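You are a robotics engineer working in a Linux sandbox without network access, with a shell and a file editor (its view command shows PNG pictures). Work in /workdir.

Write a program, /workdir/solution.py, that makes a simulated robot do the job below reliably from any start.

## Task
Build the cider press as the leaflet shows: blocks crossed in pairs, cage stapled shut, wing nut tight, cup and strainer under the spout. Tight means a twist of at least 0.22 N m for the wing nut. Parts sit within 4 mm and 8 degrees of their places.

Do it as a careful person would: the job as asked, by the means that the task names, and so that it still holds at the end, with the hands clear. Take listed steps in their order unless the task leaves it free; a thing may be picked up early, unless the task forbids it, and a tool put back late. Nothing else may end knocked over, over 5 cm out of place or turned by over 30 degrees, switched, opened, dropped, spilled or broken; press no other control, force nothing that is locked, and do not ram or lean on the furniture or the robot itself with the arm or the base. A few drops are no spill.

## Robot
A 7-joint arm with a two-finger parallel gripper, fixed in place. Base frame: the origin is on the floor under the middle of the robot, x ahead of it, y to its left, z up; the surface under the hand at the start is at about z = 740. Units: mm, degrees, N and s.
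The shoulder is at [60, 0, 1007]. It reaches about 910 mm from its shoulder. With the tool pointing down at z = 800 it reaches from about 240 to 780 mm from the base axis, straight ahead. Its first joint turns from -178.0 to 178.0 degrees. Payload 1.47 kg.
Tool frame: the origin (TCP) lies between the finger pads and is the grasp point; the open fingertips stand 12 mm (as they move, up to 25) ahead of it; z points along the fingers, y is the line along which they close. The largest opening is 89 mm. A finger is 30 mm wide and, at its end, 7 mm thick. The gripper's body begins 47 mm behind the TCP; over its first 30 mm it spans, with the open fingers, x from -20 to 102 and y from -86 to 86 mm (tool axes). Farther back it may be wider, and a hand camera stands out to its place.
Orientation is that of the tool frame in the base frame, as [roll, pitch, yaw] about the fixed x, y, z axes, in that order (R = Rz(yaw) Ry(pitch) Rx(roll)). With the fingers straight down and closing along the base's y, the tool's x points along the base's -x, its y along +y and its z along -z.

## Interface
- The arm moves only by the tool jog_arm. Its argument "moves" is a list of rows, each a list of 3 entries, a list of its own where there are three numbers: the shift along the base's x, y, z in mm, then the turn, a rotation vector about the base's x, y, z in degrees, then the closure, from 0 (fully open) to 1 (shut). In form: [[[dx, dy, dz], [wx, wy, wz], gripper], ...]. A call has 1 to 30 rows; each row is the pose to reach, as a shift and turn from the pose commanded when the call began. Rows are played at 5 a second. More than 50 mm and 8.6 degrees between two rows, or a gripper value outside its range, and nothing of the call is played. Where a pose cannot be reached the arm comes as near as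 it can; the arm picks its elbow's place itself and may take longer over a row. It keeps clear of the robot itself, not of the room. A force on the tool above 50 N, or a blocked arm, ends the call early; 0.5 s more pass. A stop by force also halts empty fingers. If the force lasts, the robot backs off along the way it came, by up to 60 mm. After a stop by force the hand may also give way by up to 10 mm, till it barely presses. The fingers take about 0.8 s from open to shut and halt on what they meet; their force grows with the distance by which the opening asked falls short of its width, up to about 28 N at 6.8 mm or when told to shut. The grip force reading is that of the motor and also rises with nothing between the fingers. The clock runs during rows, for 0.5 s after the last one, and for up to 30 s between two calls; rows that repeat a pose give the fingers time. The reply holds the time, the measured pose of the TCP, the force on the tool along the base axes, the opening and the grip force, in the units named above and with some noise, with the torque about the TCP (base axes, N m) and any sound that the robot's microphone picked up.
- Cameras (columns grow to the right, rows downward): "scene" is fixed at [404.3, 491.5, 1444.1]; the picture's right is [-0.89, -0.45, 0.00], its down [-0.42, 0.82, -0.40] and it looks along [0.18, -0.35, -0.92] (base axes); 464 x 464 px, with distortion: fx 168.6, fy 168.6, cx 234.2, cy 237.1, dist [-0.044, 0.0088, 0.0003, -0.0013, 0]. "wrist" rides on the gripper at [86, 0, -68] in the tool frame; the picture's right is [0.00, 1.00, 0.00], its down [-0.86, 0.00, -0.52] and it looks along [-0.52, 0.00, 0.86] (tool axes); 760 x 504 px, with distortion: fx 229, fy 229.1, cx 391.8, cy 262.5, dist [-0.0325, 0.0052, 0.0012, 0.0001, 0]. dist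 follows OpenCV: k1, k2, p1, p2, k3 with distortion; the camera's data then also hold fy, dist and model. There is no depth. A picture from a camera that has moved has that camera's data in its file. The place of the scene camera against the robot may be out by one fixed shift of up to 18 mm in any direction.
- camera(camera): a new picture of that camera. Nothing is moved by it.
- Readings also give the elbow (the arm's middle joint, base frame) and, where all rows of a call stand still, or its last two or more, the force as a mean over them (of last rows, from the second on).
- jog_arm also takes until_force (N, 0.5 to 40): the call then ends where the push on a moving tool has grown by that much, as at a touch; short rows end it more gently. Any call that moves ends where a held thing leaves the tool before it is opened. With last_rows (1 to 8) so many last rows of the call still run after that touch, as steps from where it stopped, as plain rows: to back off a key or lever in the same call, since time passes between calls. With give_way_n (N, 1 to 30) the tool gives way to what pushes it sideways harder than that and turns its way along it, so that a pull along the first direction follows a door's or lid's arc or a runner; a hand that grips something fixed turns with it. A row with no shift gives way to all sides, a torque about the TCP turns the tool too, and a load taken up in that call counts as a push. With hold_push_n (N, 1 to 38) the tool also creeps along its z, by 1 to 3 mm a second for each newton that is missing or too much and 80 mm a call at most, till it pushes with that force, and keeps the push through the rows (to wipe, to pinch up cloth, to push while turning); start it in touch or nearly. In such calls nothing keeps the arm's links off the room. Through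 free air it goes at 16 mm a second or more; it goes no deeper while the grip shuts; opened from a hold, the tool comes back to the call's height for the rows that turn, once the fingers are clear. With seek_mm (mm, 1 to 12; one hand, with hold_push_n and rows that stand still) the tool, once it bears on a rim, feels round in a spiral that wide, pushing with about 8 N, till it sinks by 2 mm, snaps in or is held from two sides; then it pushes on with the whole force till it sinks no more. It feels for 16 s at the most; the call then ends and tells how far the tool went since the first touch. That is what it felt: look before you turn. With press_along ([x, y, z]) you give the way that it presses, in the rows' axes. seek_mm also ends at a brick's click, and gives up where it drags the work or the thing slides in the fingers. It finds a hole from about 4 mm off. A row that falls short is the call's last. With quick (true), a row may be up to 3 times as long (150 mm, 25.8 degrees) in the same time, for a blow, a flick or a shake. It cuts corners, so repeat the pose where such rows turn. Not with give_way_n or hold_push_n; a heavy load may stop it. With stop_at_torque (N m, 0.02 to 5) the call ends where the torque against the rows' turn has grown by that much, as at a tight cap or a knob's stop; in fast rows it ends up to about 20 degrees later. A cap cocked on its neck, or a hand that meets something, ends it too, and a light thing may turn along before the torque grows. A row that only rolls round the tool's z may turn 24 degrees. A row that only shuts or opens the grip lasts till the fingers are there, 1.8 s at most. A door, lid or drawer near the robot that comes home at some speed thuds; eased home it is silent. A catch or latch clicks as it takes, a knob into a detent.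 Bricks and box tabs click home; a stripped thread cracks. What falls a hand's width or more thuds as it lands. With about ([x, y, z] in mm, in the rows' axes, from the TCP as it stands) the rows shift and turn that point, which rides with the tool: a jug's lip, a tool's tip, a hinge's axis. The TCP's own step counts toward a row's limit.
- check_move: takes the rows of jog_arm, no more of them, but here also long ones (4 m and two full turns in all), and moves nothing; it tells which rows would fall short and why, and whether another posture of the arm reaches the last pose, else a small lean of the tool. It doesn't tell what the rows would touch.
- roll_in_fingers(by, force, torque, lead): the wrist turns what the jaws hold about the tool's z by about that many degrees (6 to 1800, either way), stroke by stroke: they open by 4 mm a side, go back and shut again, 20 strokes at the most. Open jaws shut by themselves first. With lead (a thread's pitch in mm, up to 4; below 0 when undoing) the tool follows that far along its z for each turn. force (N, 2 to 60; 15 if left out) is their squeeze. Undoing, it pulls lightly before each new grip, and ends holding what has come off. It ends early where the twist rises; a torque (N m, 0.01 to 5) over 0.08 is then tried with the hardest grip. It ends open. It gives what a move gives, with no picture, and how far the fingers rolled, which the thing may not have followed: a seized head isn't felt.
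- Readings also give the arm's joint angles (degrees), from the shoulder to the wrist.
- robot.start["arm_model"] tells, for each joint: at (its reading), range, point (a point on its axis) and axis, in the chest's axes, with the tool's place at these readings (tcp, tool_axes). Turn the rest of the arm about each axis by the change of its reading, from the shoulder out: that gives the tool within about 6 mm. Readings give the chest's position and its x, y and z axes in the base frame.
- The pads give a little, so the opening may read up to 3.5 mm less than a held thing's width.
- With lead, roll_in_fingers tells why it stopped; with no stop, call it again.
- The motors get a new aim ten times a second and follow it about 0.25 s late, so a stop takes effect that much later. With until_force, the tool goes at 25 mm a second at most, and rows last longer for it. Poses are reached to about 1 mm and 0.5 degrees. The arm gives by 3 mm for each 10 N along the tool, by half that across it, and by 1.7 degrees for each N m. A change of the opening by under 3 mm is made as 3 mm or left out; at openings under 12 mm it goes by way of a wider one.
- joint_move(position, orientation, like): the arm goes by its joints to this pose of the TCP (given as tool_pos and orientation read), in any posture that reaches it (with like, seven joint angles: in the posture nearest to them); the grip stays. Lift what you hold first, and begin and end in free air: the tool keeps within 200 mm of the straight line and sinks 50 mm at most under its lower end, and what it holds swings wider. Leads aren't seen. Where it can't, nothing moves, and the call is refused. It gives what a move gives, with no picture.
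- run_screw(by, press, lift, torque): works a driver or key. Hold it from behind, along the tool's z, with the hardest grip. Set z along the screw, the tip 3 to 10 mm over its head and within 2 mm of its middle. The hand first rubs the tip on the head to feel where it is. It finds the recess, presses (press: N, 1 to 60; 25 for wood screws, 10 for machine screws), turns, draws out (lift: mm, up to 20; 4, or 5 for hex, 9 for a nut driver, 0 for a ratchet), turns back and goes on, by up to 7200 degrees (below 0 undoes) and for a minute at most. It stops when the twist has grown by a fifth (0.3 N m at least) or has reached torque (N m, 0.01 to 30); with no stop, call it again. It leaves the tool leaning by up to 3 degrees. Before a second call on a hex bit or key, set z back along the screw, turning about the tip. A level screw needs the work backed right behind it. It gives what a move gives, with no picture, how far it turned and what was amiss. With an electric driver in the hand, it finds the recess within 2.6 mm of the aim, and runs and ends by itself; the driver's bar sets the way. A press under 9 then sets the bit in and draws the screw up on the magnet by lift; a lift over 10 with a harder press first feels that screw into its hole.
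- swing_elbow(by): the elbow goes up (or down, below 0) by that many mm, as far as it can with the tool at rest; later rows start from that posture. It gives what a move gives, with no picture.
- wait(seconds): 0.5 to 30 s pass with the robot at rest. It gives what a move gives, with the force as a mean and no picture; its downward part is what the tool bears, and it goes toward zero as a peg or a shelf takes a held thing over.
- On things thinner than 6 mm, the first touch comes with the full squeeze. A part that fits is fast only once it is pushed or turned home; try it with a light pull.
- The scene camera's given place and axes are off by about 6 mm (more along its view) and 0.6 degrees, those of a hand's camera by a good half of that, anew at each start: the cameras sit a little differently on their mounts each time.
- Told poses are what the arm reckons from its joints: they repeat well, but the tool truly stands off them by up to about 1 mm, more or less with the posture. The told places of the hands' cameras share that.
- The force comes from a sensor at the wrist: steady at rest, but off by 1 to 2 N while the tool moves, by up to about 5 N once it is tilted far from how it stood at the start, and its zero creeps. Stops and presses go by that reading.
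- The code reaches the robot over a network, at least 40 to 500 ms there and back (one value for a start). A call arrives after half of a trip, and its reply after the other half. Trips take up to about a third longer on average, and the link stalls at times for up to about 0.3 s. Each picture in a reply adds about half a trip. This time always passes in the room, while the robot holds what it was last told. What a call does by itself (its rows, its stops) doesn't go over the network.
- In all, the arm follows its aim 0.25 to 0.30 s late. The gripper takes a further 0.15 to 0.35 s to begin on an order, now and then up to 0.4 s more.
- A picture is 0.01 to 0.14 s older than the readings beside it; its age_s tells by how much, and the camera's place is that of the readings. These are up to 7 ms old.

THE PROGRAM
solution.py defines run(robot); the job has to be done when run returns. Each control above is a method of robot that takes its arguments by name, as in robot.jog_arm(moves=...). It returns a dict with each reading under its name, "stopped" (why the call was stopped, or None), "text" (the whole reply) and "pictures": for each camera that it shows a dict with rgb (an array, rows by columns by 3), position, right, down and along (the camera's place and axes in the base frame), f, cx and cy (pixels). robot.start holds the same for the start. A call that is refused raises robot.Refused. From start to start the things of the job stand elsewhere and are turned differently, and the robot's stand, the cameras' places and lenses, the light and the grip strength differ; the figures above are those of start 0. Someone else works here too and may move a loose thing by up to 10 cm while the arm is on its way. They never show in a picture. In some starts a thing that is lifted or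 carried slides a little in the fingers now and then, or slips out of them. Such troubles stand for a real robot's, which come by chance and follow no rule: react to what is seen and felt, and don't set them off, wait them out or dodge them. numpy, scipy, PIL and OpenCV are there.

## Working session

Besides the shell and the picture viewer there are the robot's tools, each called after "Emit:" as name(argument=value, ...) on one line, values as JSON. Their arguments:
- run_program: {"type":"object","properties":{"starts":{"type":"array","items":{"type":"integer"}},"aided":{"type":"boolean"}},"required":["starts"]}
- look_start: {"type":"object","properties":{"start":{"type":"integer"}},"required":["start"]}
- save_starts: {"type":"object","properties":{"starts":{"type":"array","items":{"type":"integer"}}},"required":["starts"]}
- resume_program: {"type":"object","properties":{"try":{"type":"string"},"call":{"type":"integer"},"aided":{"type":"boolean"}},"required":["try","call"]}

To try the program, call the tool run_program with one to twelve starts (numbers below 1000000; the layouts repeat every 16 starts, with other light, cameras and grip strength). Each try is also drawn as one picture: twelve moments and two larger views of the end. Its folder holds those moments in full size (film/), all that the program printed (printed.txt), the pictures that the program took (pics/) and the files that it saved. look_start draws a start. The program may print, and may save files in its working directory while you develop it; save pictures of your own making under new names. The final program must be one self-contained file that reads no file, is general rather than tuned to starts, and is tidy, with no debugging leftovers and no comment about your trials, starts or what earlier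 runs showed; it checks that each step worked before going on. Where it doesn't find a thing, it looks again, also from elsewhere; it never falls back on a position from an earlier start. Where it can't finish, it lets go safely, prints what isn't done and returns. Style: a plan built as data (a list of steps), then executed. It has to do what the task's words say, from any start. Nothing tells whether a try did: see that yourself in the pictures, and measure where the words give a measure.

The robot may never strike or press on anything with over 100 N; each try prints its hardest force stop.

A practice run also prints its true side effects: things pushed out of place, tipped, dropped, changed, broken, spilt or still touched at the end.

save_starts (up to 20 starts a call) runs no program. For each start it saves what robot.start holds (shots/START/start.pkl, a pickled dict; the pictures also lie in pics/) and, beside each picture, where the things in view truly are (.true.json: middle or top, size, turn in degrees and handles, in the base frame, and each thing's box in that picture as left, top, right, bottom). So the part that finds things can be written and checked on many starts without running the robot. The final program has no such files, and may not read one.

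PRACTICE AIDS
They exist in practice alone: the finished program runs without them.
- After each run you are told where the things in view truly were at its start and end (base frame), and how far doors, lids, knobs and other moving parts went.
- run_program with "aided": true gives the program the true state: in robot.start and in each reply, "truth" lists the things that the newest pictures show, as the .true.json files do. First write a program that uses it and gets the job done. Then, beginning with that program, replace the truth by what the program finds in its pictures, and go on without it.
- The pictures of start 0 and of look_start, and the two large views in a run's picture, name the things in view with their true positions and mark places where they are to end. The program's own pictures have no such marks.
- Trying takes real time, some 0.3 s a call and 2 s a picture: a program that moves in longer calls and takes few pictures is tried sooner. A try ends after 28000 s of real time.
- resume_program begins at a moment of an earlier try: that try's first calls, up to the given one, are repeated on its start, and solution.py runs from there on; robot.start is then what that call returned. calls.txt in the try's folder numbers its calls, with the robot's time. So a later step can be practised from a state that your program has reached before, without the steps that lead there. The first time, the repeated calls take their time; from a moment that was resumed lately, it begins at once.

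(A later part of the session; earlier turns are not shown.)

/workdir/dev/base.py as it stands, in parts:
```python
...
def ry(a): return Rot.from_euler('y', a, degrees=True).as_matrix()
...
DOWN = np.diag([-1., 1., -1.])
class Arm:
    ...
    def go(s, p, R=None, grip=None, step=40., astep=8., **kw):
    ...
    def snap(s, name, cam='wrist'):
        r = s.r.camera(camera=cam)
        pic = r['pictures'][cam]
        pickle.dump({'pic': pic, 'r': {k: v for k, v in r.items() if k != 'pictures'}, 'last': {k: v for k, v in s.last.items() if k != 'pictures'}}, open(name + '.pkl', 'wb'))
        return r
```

Emit:
run_program(starts=[0], aided=true)

```text
start 0: the program ran to its end; ended at 15 s after 16 calls; force stops 0; side effects: none; picture: runs/003_start0/film.png
truly, at the start (base frame, mm): drain disc middle [372.0, 309.0, 752.0], turned -131.0 degrees; half-moon board middle [335.0, 476.0, 753.0], turned -71.0 degrees; half-moon board middle [620.0, 414.0, 753.0], turned -69.0 degrees; press block middle [312.0, 597.0, 750.0], turned -106.0 degrees; press block middle [610.0, 553.0, 750.0], turned 90.0 degrees; press block middle [532.0, 255.0, 750.0], turned 117.0 degrees; press block middle [480.0, 608.0, 750.0], turned -95.0 degrees; press block middle [556.0, 605.0, 750.0], turned -100.0 degrees; press block middle [421.0, 597.0, 750.0], turned -108.0 degrees; cage half middle [671.0, 176.0, 787.0], turned -32.0 degrees; cage half middle [502.0, -143.0, 787.0], turned -77.0 degrees; cage staple middle [622.0, 20.0, 746.0], turned -90.0 degrees; cage staple middle [422.0, -407.0, 746.0], turned 127.0 degrees; red pressure plate middle [371.0, -278.0, 749.0], turned 67.0 degrees; thrust washer middle [304.0, -382.0, 750.0], turned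 -106.0 degrees; juice cup middle [342.0, -155.0, 767.0], turned -73.0 degrees
truly, at the end (base frame, mm): drain disc middle [372.0, 309.0, 752.0], turned -131.0 degrees; half-moon board middle [335.0, 476.0, 753.0], turned -71.0 degrees; half-moon board middle [620.0, 414.0, 753.0], turned -69.0 degrees; press block middle [312.0, 597.0, 750.0], turned -106.0 degrees; press block middle [610.0, 553.0, 750.0], turned 90.0 degrees; press block middle [532.0, 255.0, 750.0], turned 117.0 degrees; press block middle [480.0, 608.0, 750.0], turned -95.0 degrees; press block middle [556.0, 605.0, 750.0], turned -100.0 degrees; press block middle [421.0, 597.0, 750.0], turned -108.0 degrees; cage half middle [671.0, 176.0, 787.0], turned -32.0 degrees; cage half middle [502.0, -143.0, 787.0], turned -77.0 degrees; cage staple middle [622.0, 20.0, 746.0], turned -90.0 degrees; cage staple middle [422.0, -407.0, 746.0], turned 127.0 degrees; red pressure plate middle [371.0, -278.0, 749.0], turned 67.0 degrees; thrust washer middle [304.0, -382.0, 750.0], turned -106.0 degrees; juice cup middle [342.0, -155.0, 767.0], turned -73.0 degrees
.5]
orientation: [-179.8, 30.2, -179.9]
wrist_force: [-0.3, -0.4, -0.4]
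torque: [0.04, -0.08, 0.03]
finger_gap: 88.8
gripper_force: 0.1
joint angles: [-84.3, 24.1, 65.8, 104.5, -15.2, 37.5, 163.7]
elbow: [122.0, -134.1, 1266.0]
joints allow a turn about the tool's z of: [20.0, -360.0]
chest position: [0.1, 0.1, 1007.0]
chest axes: [[1.0, 0.0, 0.0], [0.0, 1.0, 0.0], [0.0, 0.0, 1.0]]
t: 6.8
tool_pos: [659.8, -152.3, 1009.1]
orientation: [-179.9, 30.0, 179.7]
wrist_force: [-0.6, -1.1, -0.9]
torque: [0.11, -0.13, 0.07]
finger_gap: 88.8
gripper_force: 0.1
joint angles: [-68.6, 15.1, 56.2, 110.6, -8.7, 31.8, 170.0]
elbow: [139.0, -81.0, 1282.1]
joints allow a turn about the tool's z of: [10.0, -360.0]
chest position: [0.1, -0.1, 1007.0]
chest axes: [[1.0, 0.0, -0.0001], [0.0, 1.0, 0.0002], [0.0001, -0.0002, 1.0]]
t: 8.7
tool_pos: [660.4, -347.6, 1010.8]
orientation: [179.9, 30.1, -179.8]
wrist_force: [0.3, -0.3, -0.3]
torque: [0.05, -0.01, 0.04]
finger_gap: 88.8
gripper_force: 0.1
joint angles: [-71.1, 34.3, 49.1, 85.8, -12.9, 44.2, 153.6]
elbow: [160.2, -170.0, 1229.8]
joints allow a turn about the tool's z of: [30.0, -350.0]
chest position: [0.1, 0.1, 1007.0]
chest axes: [[1.0, 0.0, 0.0], [0.0, 1.0, 0.0], [0.0, 0.0, 1.0]]
t: 10.9
tool_pos: [649.4, -151.3, 930.0]
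orientation: [-179.9, 30.1, 180.0]
wrist_force: [-0.1, -0.6, -0.1]
torque: [0.07, -0.01, 0.03]
finger_gap: 88.8
gripper_force: 0.0
joint angles: [-53.7, 16.5, 39.2, 119.2, -4.2, 19.0, 165.3]
elbow: [159.2, -79.0, 1276.0]
joints allow a turn about the tool's z of: [20.0, -360.0]
chest position: [0.1, 0.1, 1007.0]
chest axes: [[1.0, 0.0, 0.0], [0.0, 1.0, 0.0], [0.0, 0.0, 1.0]]
t: 12.5
tool_pos: [650.3, -248.5, 929.6]
orientation: [179.9, 30.0, -179.9]
wrist_force: [0.2, -0.1, -0.8]
torque: [0.05, -0.01, 0.01]
finger_gap: 88.8
gripper_force: 0.0
joint angles: [-61.2, 23.9, 39.2, 109.8, -2.7, 24.3, 154.0]
elbow: [164.0, -121.0, 1257.9]
joints allow a turn about the tool's z of: [40.0, -360.0]
chest position: [0.1, 0.1, 1007.0]
chest axes: [[1.0, -0.0001, 0.0], [0.0001, 1.0, 0.0], [0.0, 0.0, 1.0]]
t: 14.8
tool_pos: [650.5, -349.0, 930.4]
orientation: [180.0, 29.9, 179.8]
wrist_force: [0.1, -0.4, -0.5]
torque: [0.05, -0.03, 0.03]
finger_gap: 88.8
gripper_force: 0.1
joint angles: [-64.6, 33.6, 37.0, 95.2, -4.1, 32.1, 146.4]
elbow: [173.1, -164.0, 1228.0]
joints allow a turn about the tool's z of: [50.0, -350.0]
chest position: [0.1, 0.1, 1007.0]
chest axes: [[1.0, 0.0, 0.0], [0.0, 1.0, 0.0], [0.0, 0.0, 1.0]]
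```

```bash
cd /workdir; ls -R runs/003_start0; head -c 5000 runs/003_start0/printed.txt | tail -c 2500; cat runs/003_start0/calls.txt | cut -c1-200
```

```text
runs/003_start0:
calls.txt
film
film.png
l0.pkl
l1.pkl
l2.pkl
l3.pkl
l4.pkl
l5.pkl
l6.pkl
l7.pkl
pics
printed.txt
solution.py

runs/003_start0/film:
00_0s.png
01_0s.png
02_5s.png
03_5s.png
04_5s.png
05_5s.png
06_11s.png
07_11s.png
08_11s.png
09_11s.png
10_15s.png
11_15s.png

runs/003_start0/pics:
000_scene.json
000_scene.png
000_wrist.json
000_wrist.png
002_wrist.json
002_wrist.png
004_wrist.json
004_wrist.png
007_wrist.json
007_wrist.png
009_wrist.json
009_wrist.png
011_wrist.json
011_wrist.png
014_wrist.json
014_wrist.png
016_wrist.json
016_wrist.png
018_wrist.json
018_wrist.png
93.2, 145.2]
elbow: [107.9, -17.1, 1299.8]
joints allow a turn about the tool's z of: [70.0, -320.0]
chest position: [0.1, 0.1, 1007.0]
chest axes: [[1.0, 0.0, 0.0], [0.0, 1.0, 0.0], [0.0, 0.0, 1.0]]
{'stopped': None, 't': 1.8, 'tool_pos': [450.0, -250.4, 1150.1], 'orientation': [179.9, 0.1, -180.0], 'wrist_force': [0.4, -0.1, 0.2], 'torque': [0.02, 0.05, 0.0], 'finger_gap': 88.8, 'gripper_force': 0.0, 'joint angles': [-111.4, -2.6, 76.5, 87.4, 2.7, 93.2, 145.2], 'elbow': [107.9, -17.1, 1299.8], "joints allow a turn about the tool's z of": [70.0, -320.0], 'chest position': [0.1, 0.1, 1007.0], 'chest axes': [[1.0, 0.0, 0.0], [0.0, 1.0, 0.0], [0.0, 0.0, 1.0]], 'truth': [{'name': 'drain disc', 'centre': [372.0, 309.0, 752.0], 'size': [136.0, 136.0, 24.0], 'yaw': -131.0, 'tilt': 0, 'foot_top_z': [740.0, 764.0]}, {'name': 'half-moon board', 'centre': [335.0, 476.0, 753.0], 'size': [65.0, 132.0, 26.0], 'yaw': -71.0, 'tilt': 0, 'foot_top_z': [740.0, 766.0]}, {'name': 'half-moon board', 'centre': [620.0, 414.0, 753.0], 'size': [65.0, 132.0, 26.0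], 'yaw': -69.0, 'tilt': 0, 'foot_top_z': [740.0, 766.0]}, {'name': 'press block', 'centre': [312.0, 597.0, 750.0], 'size': [100.0, 22.0, 20.0], 'yaw': -106.0, 'tilt': 0, 'foot_top_z': [740.0, 760.0]}, {'name': 'press block', 'centre': [610.0, 553.0, 750.0], 'size': [100.0, 22.0, 20.0], 'yaw': 90.0, 'tilt': 0, 'foot_top_z': [740.0, 760.0]}, {'name': 'press block', 'centre': [532.0, 255.0, 750.0], 'size': [100.0, 22.0, 20.0], 'yaw': 117.0, 'tilt': 0, 'foot_top_z': [740.0, 760.0]}, {'name': 'press block', 'centre': [480.0, 608.0, 750.0], 'size': [100.0, 22.0, 20.0], 'yaw': -95.0, 'tilt': 0, 'foot_top_z': [740.0, 760.0]}, {'name': 'press block', 'centre': [556.0, 605.0, 750.0], 'size': [100.0, 22.0, 20.0], 'yaw': -100.0, 'tilt': 0, 'foot_top_z': [740.0, 760.0]}, {'name': 'press block', 'centre': [421.0, 597.0, 750.0], 'size': [100.0, 22.0, 20.0], 'yaw': -108.0, 'tilt': 0, 'foot_top_z': [740.0, 760.0]}, {'name': 'cage half', 'centre': [671.0, 176.0, 787.0], 'size': [75.0, 195.0, 94.0], 'yaw': -32.0, 'tilt': 0, 'foot_top_z': [740.0, 834.0]}, {'name': 'cage half', 'centre': [502.0, -143.0, 787.0], 'size': [75.0, 195.0, 94.0], 'yaw': -77.0, 'tilt': 0, 'foot_top_z': [740.0, 834.0]}, {'name': 'cage staple', 'centre': [622.0, 20.0, 746.0], 'size': [36.0, 12.0, 43.0], 'yaw': -90.0, 'tilt': 90, 'foot_top_z': [740.0, 752.0]}, {'name': 'cage staple', 'centre': [422.0, -407.0, 746.0], 'size': [36.0, 12.0, 43.0], 'yaw': 127.0, 'tilt': 90, 1 1.8 s jog_arm
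2 2.0 s camera
3 3.8 s jog_arm
4 4.0 s camera
5 5.3 s jog_arm
6 5.4 s camera
7 6.8 s jog_arm
8 7.0 s camera
9 8.7 s jog_arm
10 8.9 s camera
11 10.9 s jog_arm
12 11.0 s camera
13 12.5 s jog_arm
14 12.7 s camera
15 14.8 s jog_arm
16 15.0 s camera
```

View /workdir/runs/003_start0/film.png

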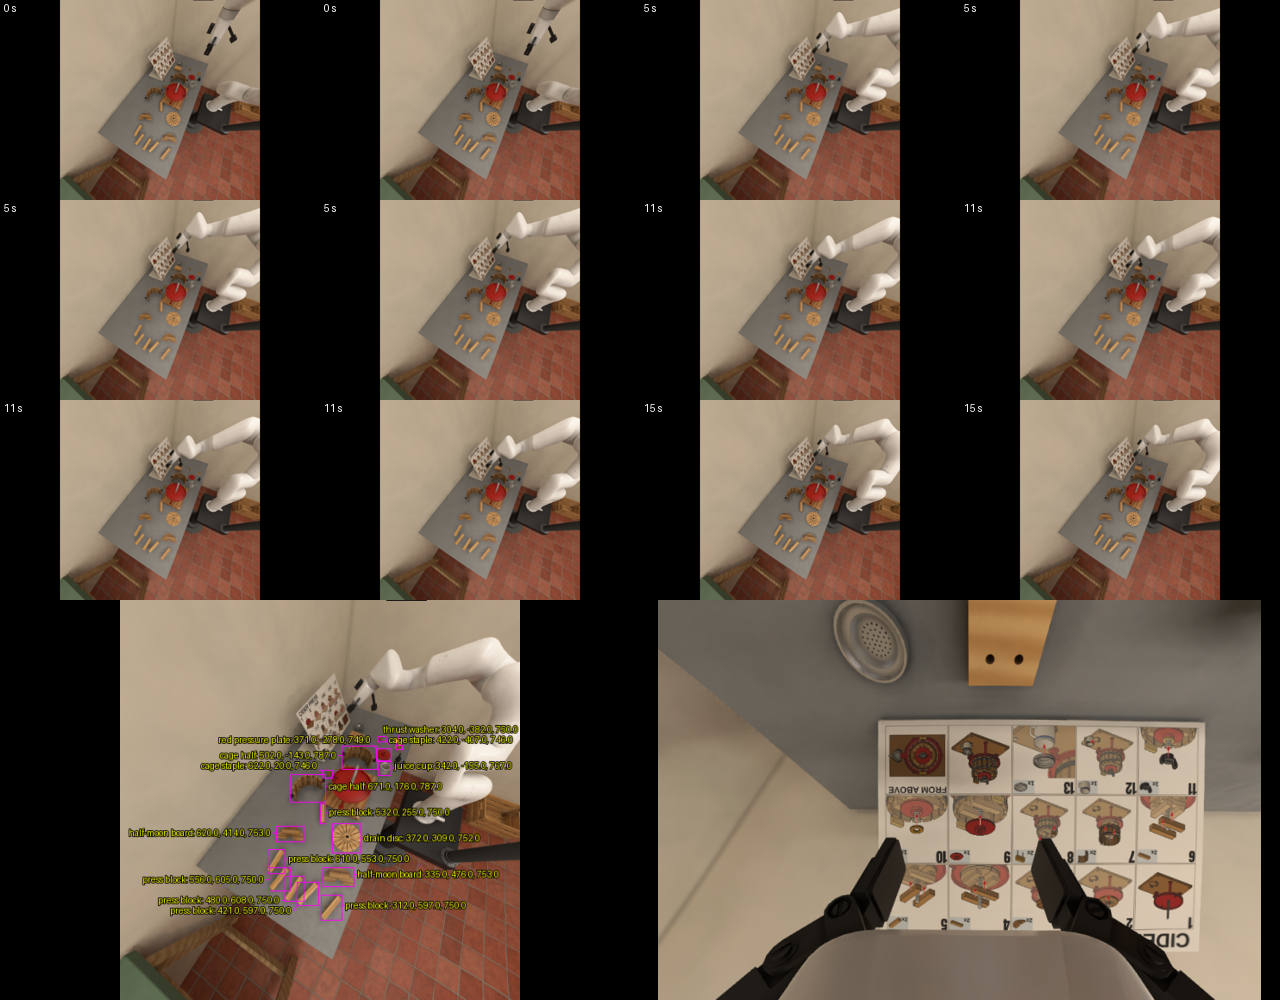

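```bash
cd /workdir; python3 -c "
import cv2,pickle,numpy as np
ims=[]
for i in (2,6):
    d=pickle.load(open(f'runs/003_start0/l{i}.pkl','rb'))
    im=d['pic']['rgb'][::-1,::-1,::-1][50:370,150:600]
    ims.append(cv2.resize(im,None,fx=2.5,fy=2.5,interpolation=cv2.INTER_CUBIC))
    print(d['pic']['position'],d['pic']['along'],list(d['r']))
cv2.imwrite('view/a.png',np.vstack(ims))
"
```

```text
[ 529.5 -250.8 1036.5] [ 0.878  -0.0023 -0.4786] ['stopped', 'text', 'taken', 'truth']
[ 539.7 -249.8  946.7] [ 8.757e-01  4.000e-04 -4.827e-01] ['stopped', 'text', 'taken', 'truth']
```

View /workdir/view/a.png

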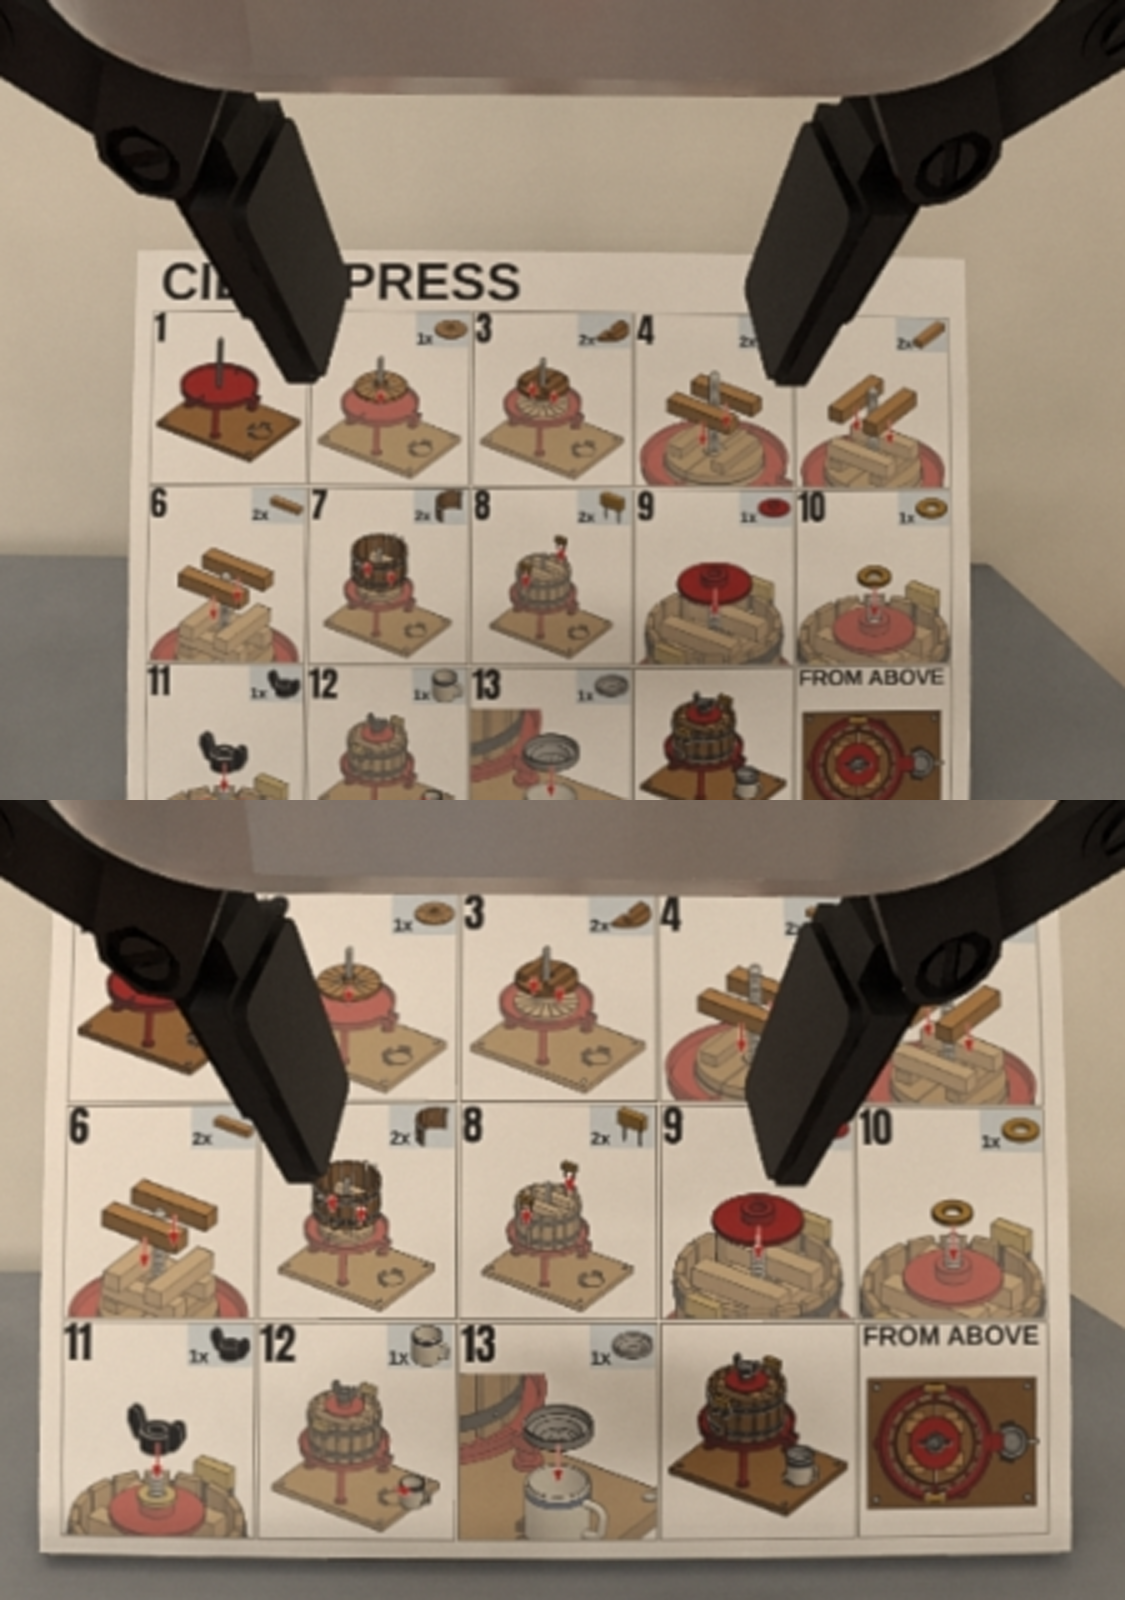

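```bash
cd /workdir; cat > dev/cam.py <<'EOF'
import numpy as np, cv2, pickle
class Cam:
    def __init__(s, pic):
        s.rgb = np.asarray(pic['rgb']) if 'rgb' in pic else None
        s.c = np.array(pic['position'], float)
        A = np.array([pic['right'], pic['down'], pic['along']], float)
        u, _, vt = np.linalg.svd(A); s.A = u @ vt
        s.K = np.array([[pic['f'], 0, pic['cx']], [0, pic.get('fy', pic['f']), pic['cy']], [0, 0, 1.]])
        s.dist = np.array(pic.get('dist', np.zeros(5)), float)
    def proj(s, P):
        P = np.asarray(P, float); q = (P - s.c) @ s.A.T
        x = q[..., 0]/q[..., 2]; y = q[..., 1]/q[..., 2]
        k1, k2, p1, p2, k3 = s.dist; r2 = x*x + y*y; g = 1 + r2*(k1 + r2*(k2 + r2*k3))
        xd = x*g + 2*p1*x*y + p2*(r2 + 2*x*x); yd = y*g + p1*(r2 + 2*y*y) + 2*p2*x*y
        return np.stack([s.K[0, 0]*xd + s.K[0, 2], s.K[1, 1]*yd + s.K[1, 2]], -1)
    def ray(s, uv):
        uv = np.asarray(uv, float)
        n = cv2.undistortPointsIter(uv.reshape(-1, 1, 2), s.K, s.dist, None, None, (3, 30, 1e-9)).reshape(uv.shape)
        return np.concatenate([n, np.ones(n.shape[:-1] + (1,))], -1) @ s.A
    def at_z(s, uv, z):
        d = s.ray(uv); return s.c + d*((z - s.c[2])/d[..., 2])[..., None]
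    def plane(s, o, ex, ey, w, h, res):
        X, Y = np.meshgrid(np.arange(w)*res, np.arange(h)*res)
        uv = s.proj(np.asarray(o) + X[..., None]*np.asarray(ex) + Y[..., None]*np.asarray(ey)).astype(np.float32)
        return cv2.remap(s.rgb, uv[..., 0], uv[..., 1], cv2.INTER_CUBIC)
def load(f): return Cam(pickle.load(open(f, 'rb'))['pic'])
def tri(cams, uvs):
    M = np.zeros((3, 3)); b = np.zeros(3)
    for c, uv in zip(cams, uvs):
        d = c.ray(uv); d = d/np.linalg.norm(d); Q = np.eye(3) - np.outer(d, d); M += Q; b += Q @ c.c
    return np.linalg.solve(M, b)
EOF
python3 -c "
import sys; sys.path.insert(0,'dev')
from cam import *
a=load('runs/003_start0/l5.pkl'); b=load('runs/003_start0/l7.pkl'); c=load('runs/003_start0/l3.pkl'); d=load('runs/003_start0/l4.pkl')
s=cv2.SIFT_create()
P=[]
for a,b in ((a,b),(c,d)):
  ka,da=s.detectAndCompute(a.rgb,None); kb,db=s.detectAndCompute(b.rgb,None)
  for m,n in cv2.BFMatcher().knnMatch(da,db,k=2):
    if m.distance<0.6*n.distance:
        u=np.array(ka[m.queryIdx].pt); v=np.array(kb[m.trainIdx].pt)
        if abs(u[0]-v[0])<20: continue
        p=tri([a,b],[u,v])
        if np.linalg.norm(a.proj(p)-u)<1.5 and 680<p[0]<900 and p[2]>745: P.append(p)
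P=np.array(P); print(len(P))
w=np.ones(len(P),bool)
for i in range(8):
    A=np.c_[np.ones(len(P)),P[:,1]+250,P[:,2]-740]
    k=np.linalg.lstsq(A[w],P[w,0],rcond=None)[0]; e=A@k-P[:,0]; w=abs(e)<max(2,2*e[w].std())
print(k,w.sum(),P[w].min(0),P[w].max(0))
ex=np.array([-k[1],-1,0]);ex/=np.linalg.norm(ex); up=np.array([k[2],0,1]);up/=np.linalg.norm(up)
o=np.array([k[0],-250,740])-230*ex+330*up
cv2.imwrite('view/a.png',load('runs/003_start0/l1.pkl').plane(o,ex,-up,920,700,0.5)[...,::-1])
"
```

```text
751
[ 6.83775696e+02 -7.42855505e-03  5.81822212e-01] 732 [ 685.87730678 -454.20551655  746.08550899] [830.47811386 -35.79576963 993.47640626]
```

View /workdir/view/a.png

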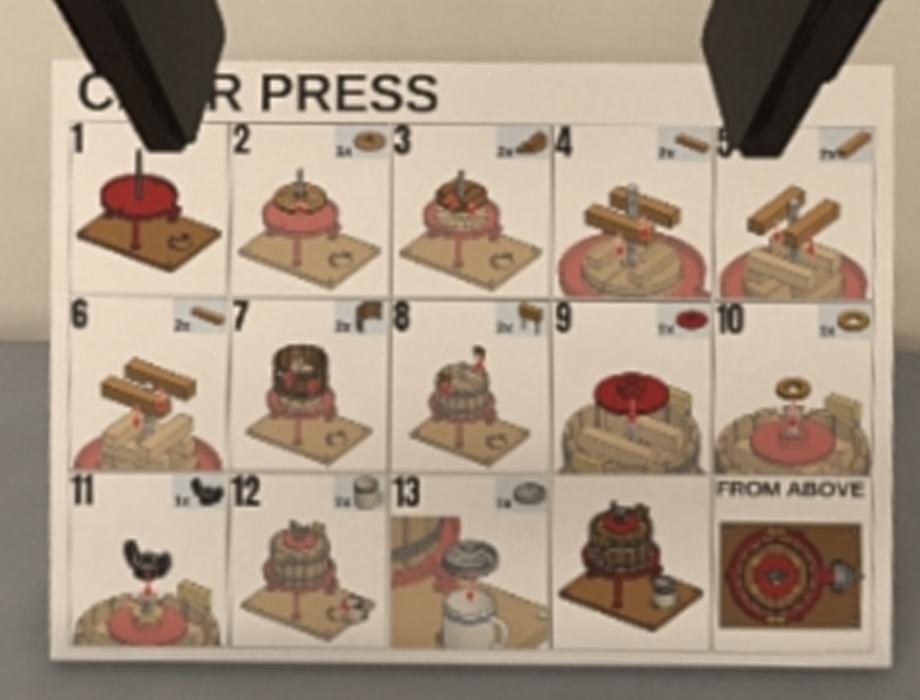

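```bash
cd /workdir; cat dev/base.py > solution.py; cat >> solution.py <<'EOF'

def run(robot):
    a = Arm(robot)
    k = [683.8, -0.0074, 0.5818]
    ex=np.array([-k[1],-1,0]);ex/=np.linalg.norm(ex); up=np.array([k[2],0,1]);up/=np.linalg.norm(up)
    nrm = np.array([-up[2], 0, up[0]])
    o=np.array([k[0],-250,740])-230*ex+330*up
    a.go([600, -250, 1080], ry(-40) @ DOWN)
    for j, cols in ((0, (1, 2, 3, 4)), (1, (4, 3, 2, 1, 0)), (2, (0, 1, 2, 3, 4))):
        for i in cols:
            c = o + ex*(75+80.5*i) - up*(110+87*j)
            R = ry(-68 if j < 2 else -60) @ DOWN
            p = c + up*(62 if j < 2 else 68) + nrm*24
            r = a.go(p, R)
            print(i, j, p.round(), r['tool_pos'], r['orientation'], r['stopped'])
            a.snap('c%d' % (5*j+i+1))
    a.go(a.p + nrm*60 + [0, 0, 100], R)
    a.go([500, -250, 1100], DOWN)
EOF
```

```text
(no output)
```

Emit:
run_program(starts=[0])

```text
start 0: the program ran to its end; ended at 34 s after 31 calls; force stops 0; side effects: none; picture: runs/004_start0/film.png
truly, at the start (base frame, mm): drain disc middle [372.0, 309.0, 752.0], turned -131.0 degrees; half-moon board middle [335.0, 476.0, 753.0], turned -71.0 degrees; half-moon board middle [620.0, 414.0, 753.0], turned -69.0 degrees; press block middle [312.0, 597.0, 750.0], turned -106.0 degrees; press block middle [610.0, 553.0, 750.0], turned 90.0 degrees; press block middle [532.0, 255.0, 750.0], turned 117.0 degrees; press block middle [480.0, 608.0, 750.0], turned -95.0 degrees; press block middle [556.0, 605.0, 750.0], turned -100.0 degrees; press block middle [421.0, 597.0, 750.0], turned -108.0 degrees; cage half middle [671.0, 176.0, 787.0], turned -32.0 degrees; cage half middle [502.0, -143.0, 787.0], turned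 -77.0 degrees; cage staple middle [622.0, 20.0, 746.0], turned -90.0 degrees; cage staple middle [422.0, -407.0, 746.0], turned 127.0 degrees; red pressure plate middle [371.0, -278.0, 749.0], turned 67.0 degrees; thrust washer middle [304.0, -382.0, 750.0], turned -106.0 degrees; juice cup middle [342.0, -155.0, 767.0], turned -73.0 degrees
truly, at the end (base frame, mm): drain disc middle [372.0, 309.0, 752.0], turned -131.0 degrees; half-moon board middle [335.0, 476.0, 753.0], turned -71.0 degrees; half-moon board middle [620.0, 414.0, 753.0], turned -69.0 degrees; press block middle [312.0, 597.0, 750.0], turned -106.0 degrees; press block middle [610.0, 553.0, 750.0], turned 90.0 degrees; press block middle [532.0, 255.0, 750.0], turned 117.0 degrees; press block middle [480.0, 608.0, 750.0], turned -95.0 degrees; press block middle [556.0, 605.0, 750.0], turned -100.0 degrees; press block middle [421.0, 597.0, 750.0], turned -108.0 degrees; cage half middle [671.0, 176.0, 787.0], turned -32.0 degrees; cage half middle [501.0, -143.0, 787.0], turned -77.0 degrees; cage staple middle [622.0, 20.0, 746.0], turned -90.0 degrees; cage staple middle [422.0, -407.0, 746.0], turned 127.0 degrees; red pressure plate middle [371.0, -278.0, 749.0], turned 67.0 degrees; thrust washer middle [304.0, -382.0, 750.0], turned -106.0 degrees; juice cup middle [342.0, -155.0, 767.0], turned -73.0 degrees
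1 0 [ 804. -176.  996.] [804.6, -175.8, 994.8] [179.8, 68.0, 179.4] None
2 0 [ 805. -256.  996.] [805.0, -255.2, 996.6] [179.8, 68.0, 179.9] None
3 0 [ 806. -336.  996.] [805.6, -338.0, 995.5] [179.8, 68.0, 179.8] None
4 0 [ 806. -417.  996.] [805.8, -414.2, 995.5] [179.6, 68.0, 179.9] None
4 1 [ 762. -417.  921.] [762.5, -418.0, 921.2] [-178.7, 68.1, -179.0] None
3 1 [ 762. -336.  921.] [761.8, -338.3, 921.1] [179.9, 68.0, 179.9] None
2 1 [ 761. -256.  921.] [760.8, -257.4, 920.0] [-180.0, 67.9, 179.9] None
1 1 [ 761. -176.  921.] [760.7, -174.2, 920.1] [179.9, 67.9, 179.9] None
0 1 [760. -95. 921.] [759.9, -94.6, 921.1] [179.7, 68.1, 179.9] None
0 2 [719. -95. 851.] [719.3, -94.9, 850.4] [-179.8, 60.0, 180.0] None
1 2 [ 720. -176.  851.] [720.2, -175.4, 850.9] [-179.9, 60.0, -179.8] None
2 2 [ 720. -256.  851.] [719.9, -256.0, 850.8] [-180.0, 60.1, -179.9] None
3 2 [ 721. -336.  851.] [721.9, -335.3, 851.0] [-179.9, 60.1, -179.8] None
4 2 [ 722. -417.  851.] [721.2, -417.2, 849.8] [179.3, 59.8, 179.4] None
```

```bash
cd /workdir; cat > dev/leaf.py <<'EOF'
import sys; sys.path.insert(0,'dev')
from cam import *
k = [683.8, -0.0074, 0.5818]
ex=np.array([-k[1],-1,0]);ex/=np.linalg.norm(ex); up=np.array([k[2],0,1]);up/=np.linalg.norm(up)
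o=np.array([k[0],-250,740])-230*ex+330*up
ims={}
for n in range(2,16):
    j,i=divmod(n-1,5)
    c=o+ex*(75+80.5*i)-up*(105+87*j)
    ims[n]=load(f'runs/004_start0/c{n}.pkl').plane(c-ex*44+up*46,ex,-up,704,752,0.125)[...,::-1]
    cv2.imwrite(f'view/cell{n}.png',ims[n])
for g,l in enumerate([(2,3,4,5),(6,7,8,9),(10,11,12,13)]):
    cv2.imwrite(f'view/cells{g}.png',np.vstack([np.hstack([ims[l[0]],ims[l[1]]]),np.hstack([ims[l[2]],ims[l[3]]])]))
cv2.imwrite('view/cells3.png',np.hstack([ims[14],ims[15]]))
EOF
python3 dev/leaf.py
```

```text
(no output)
```

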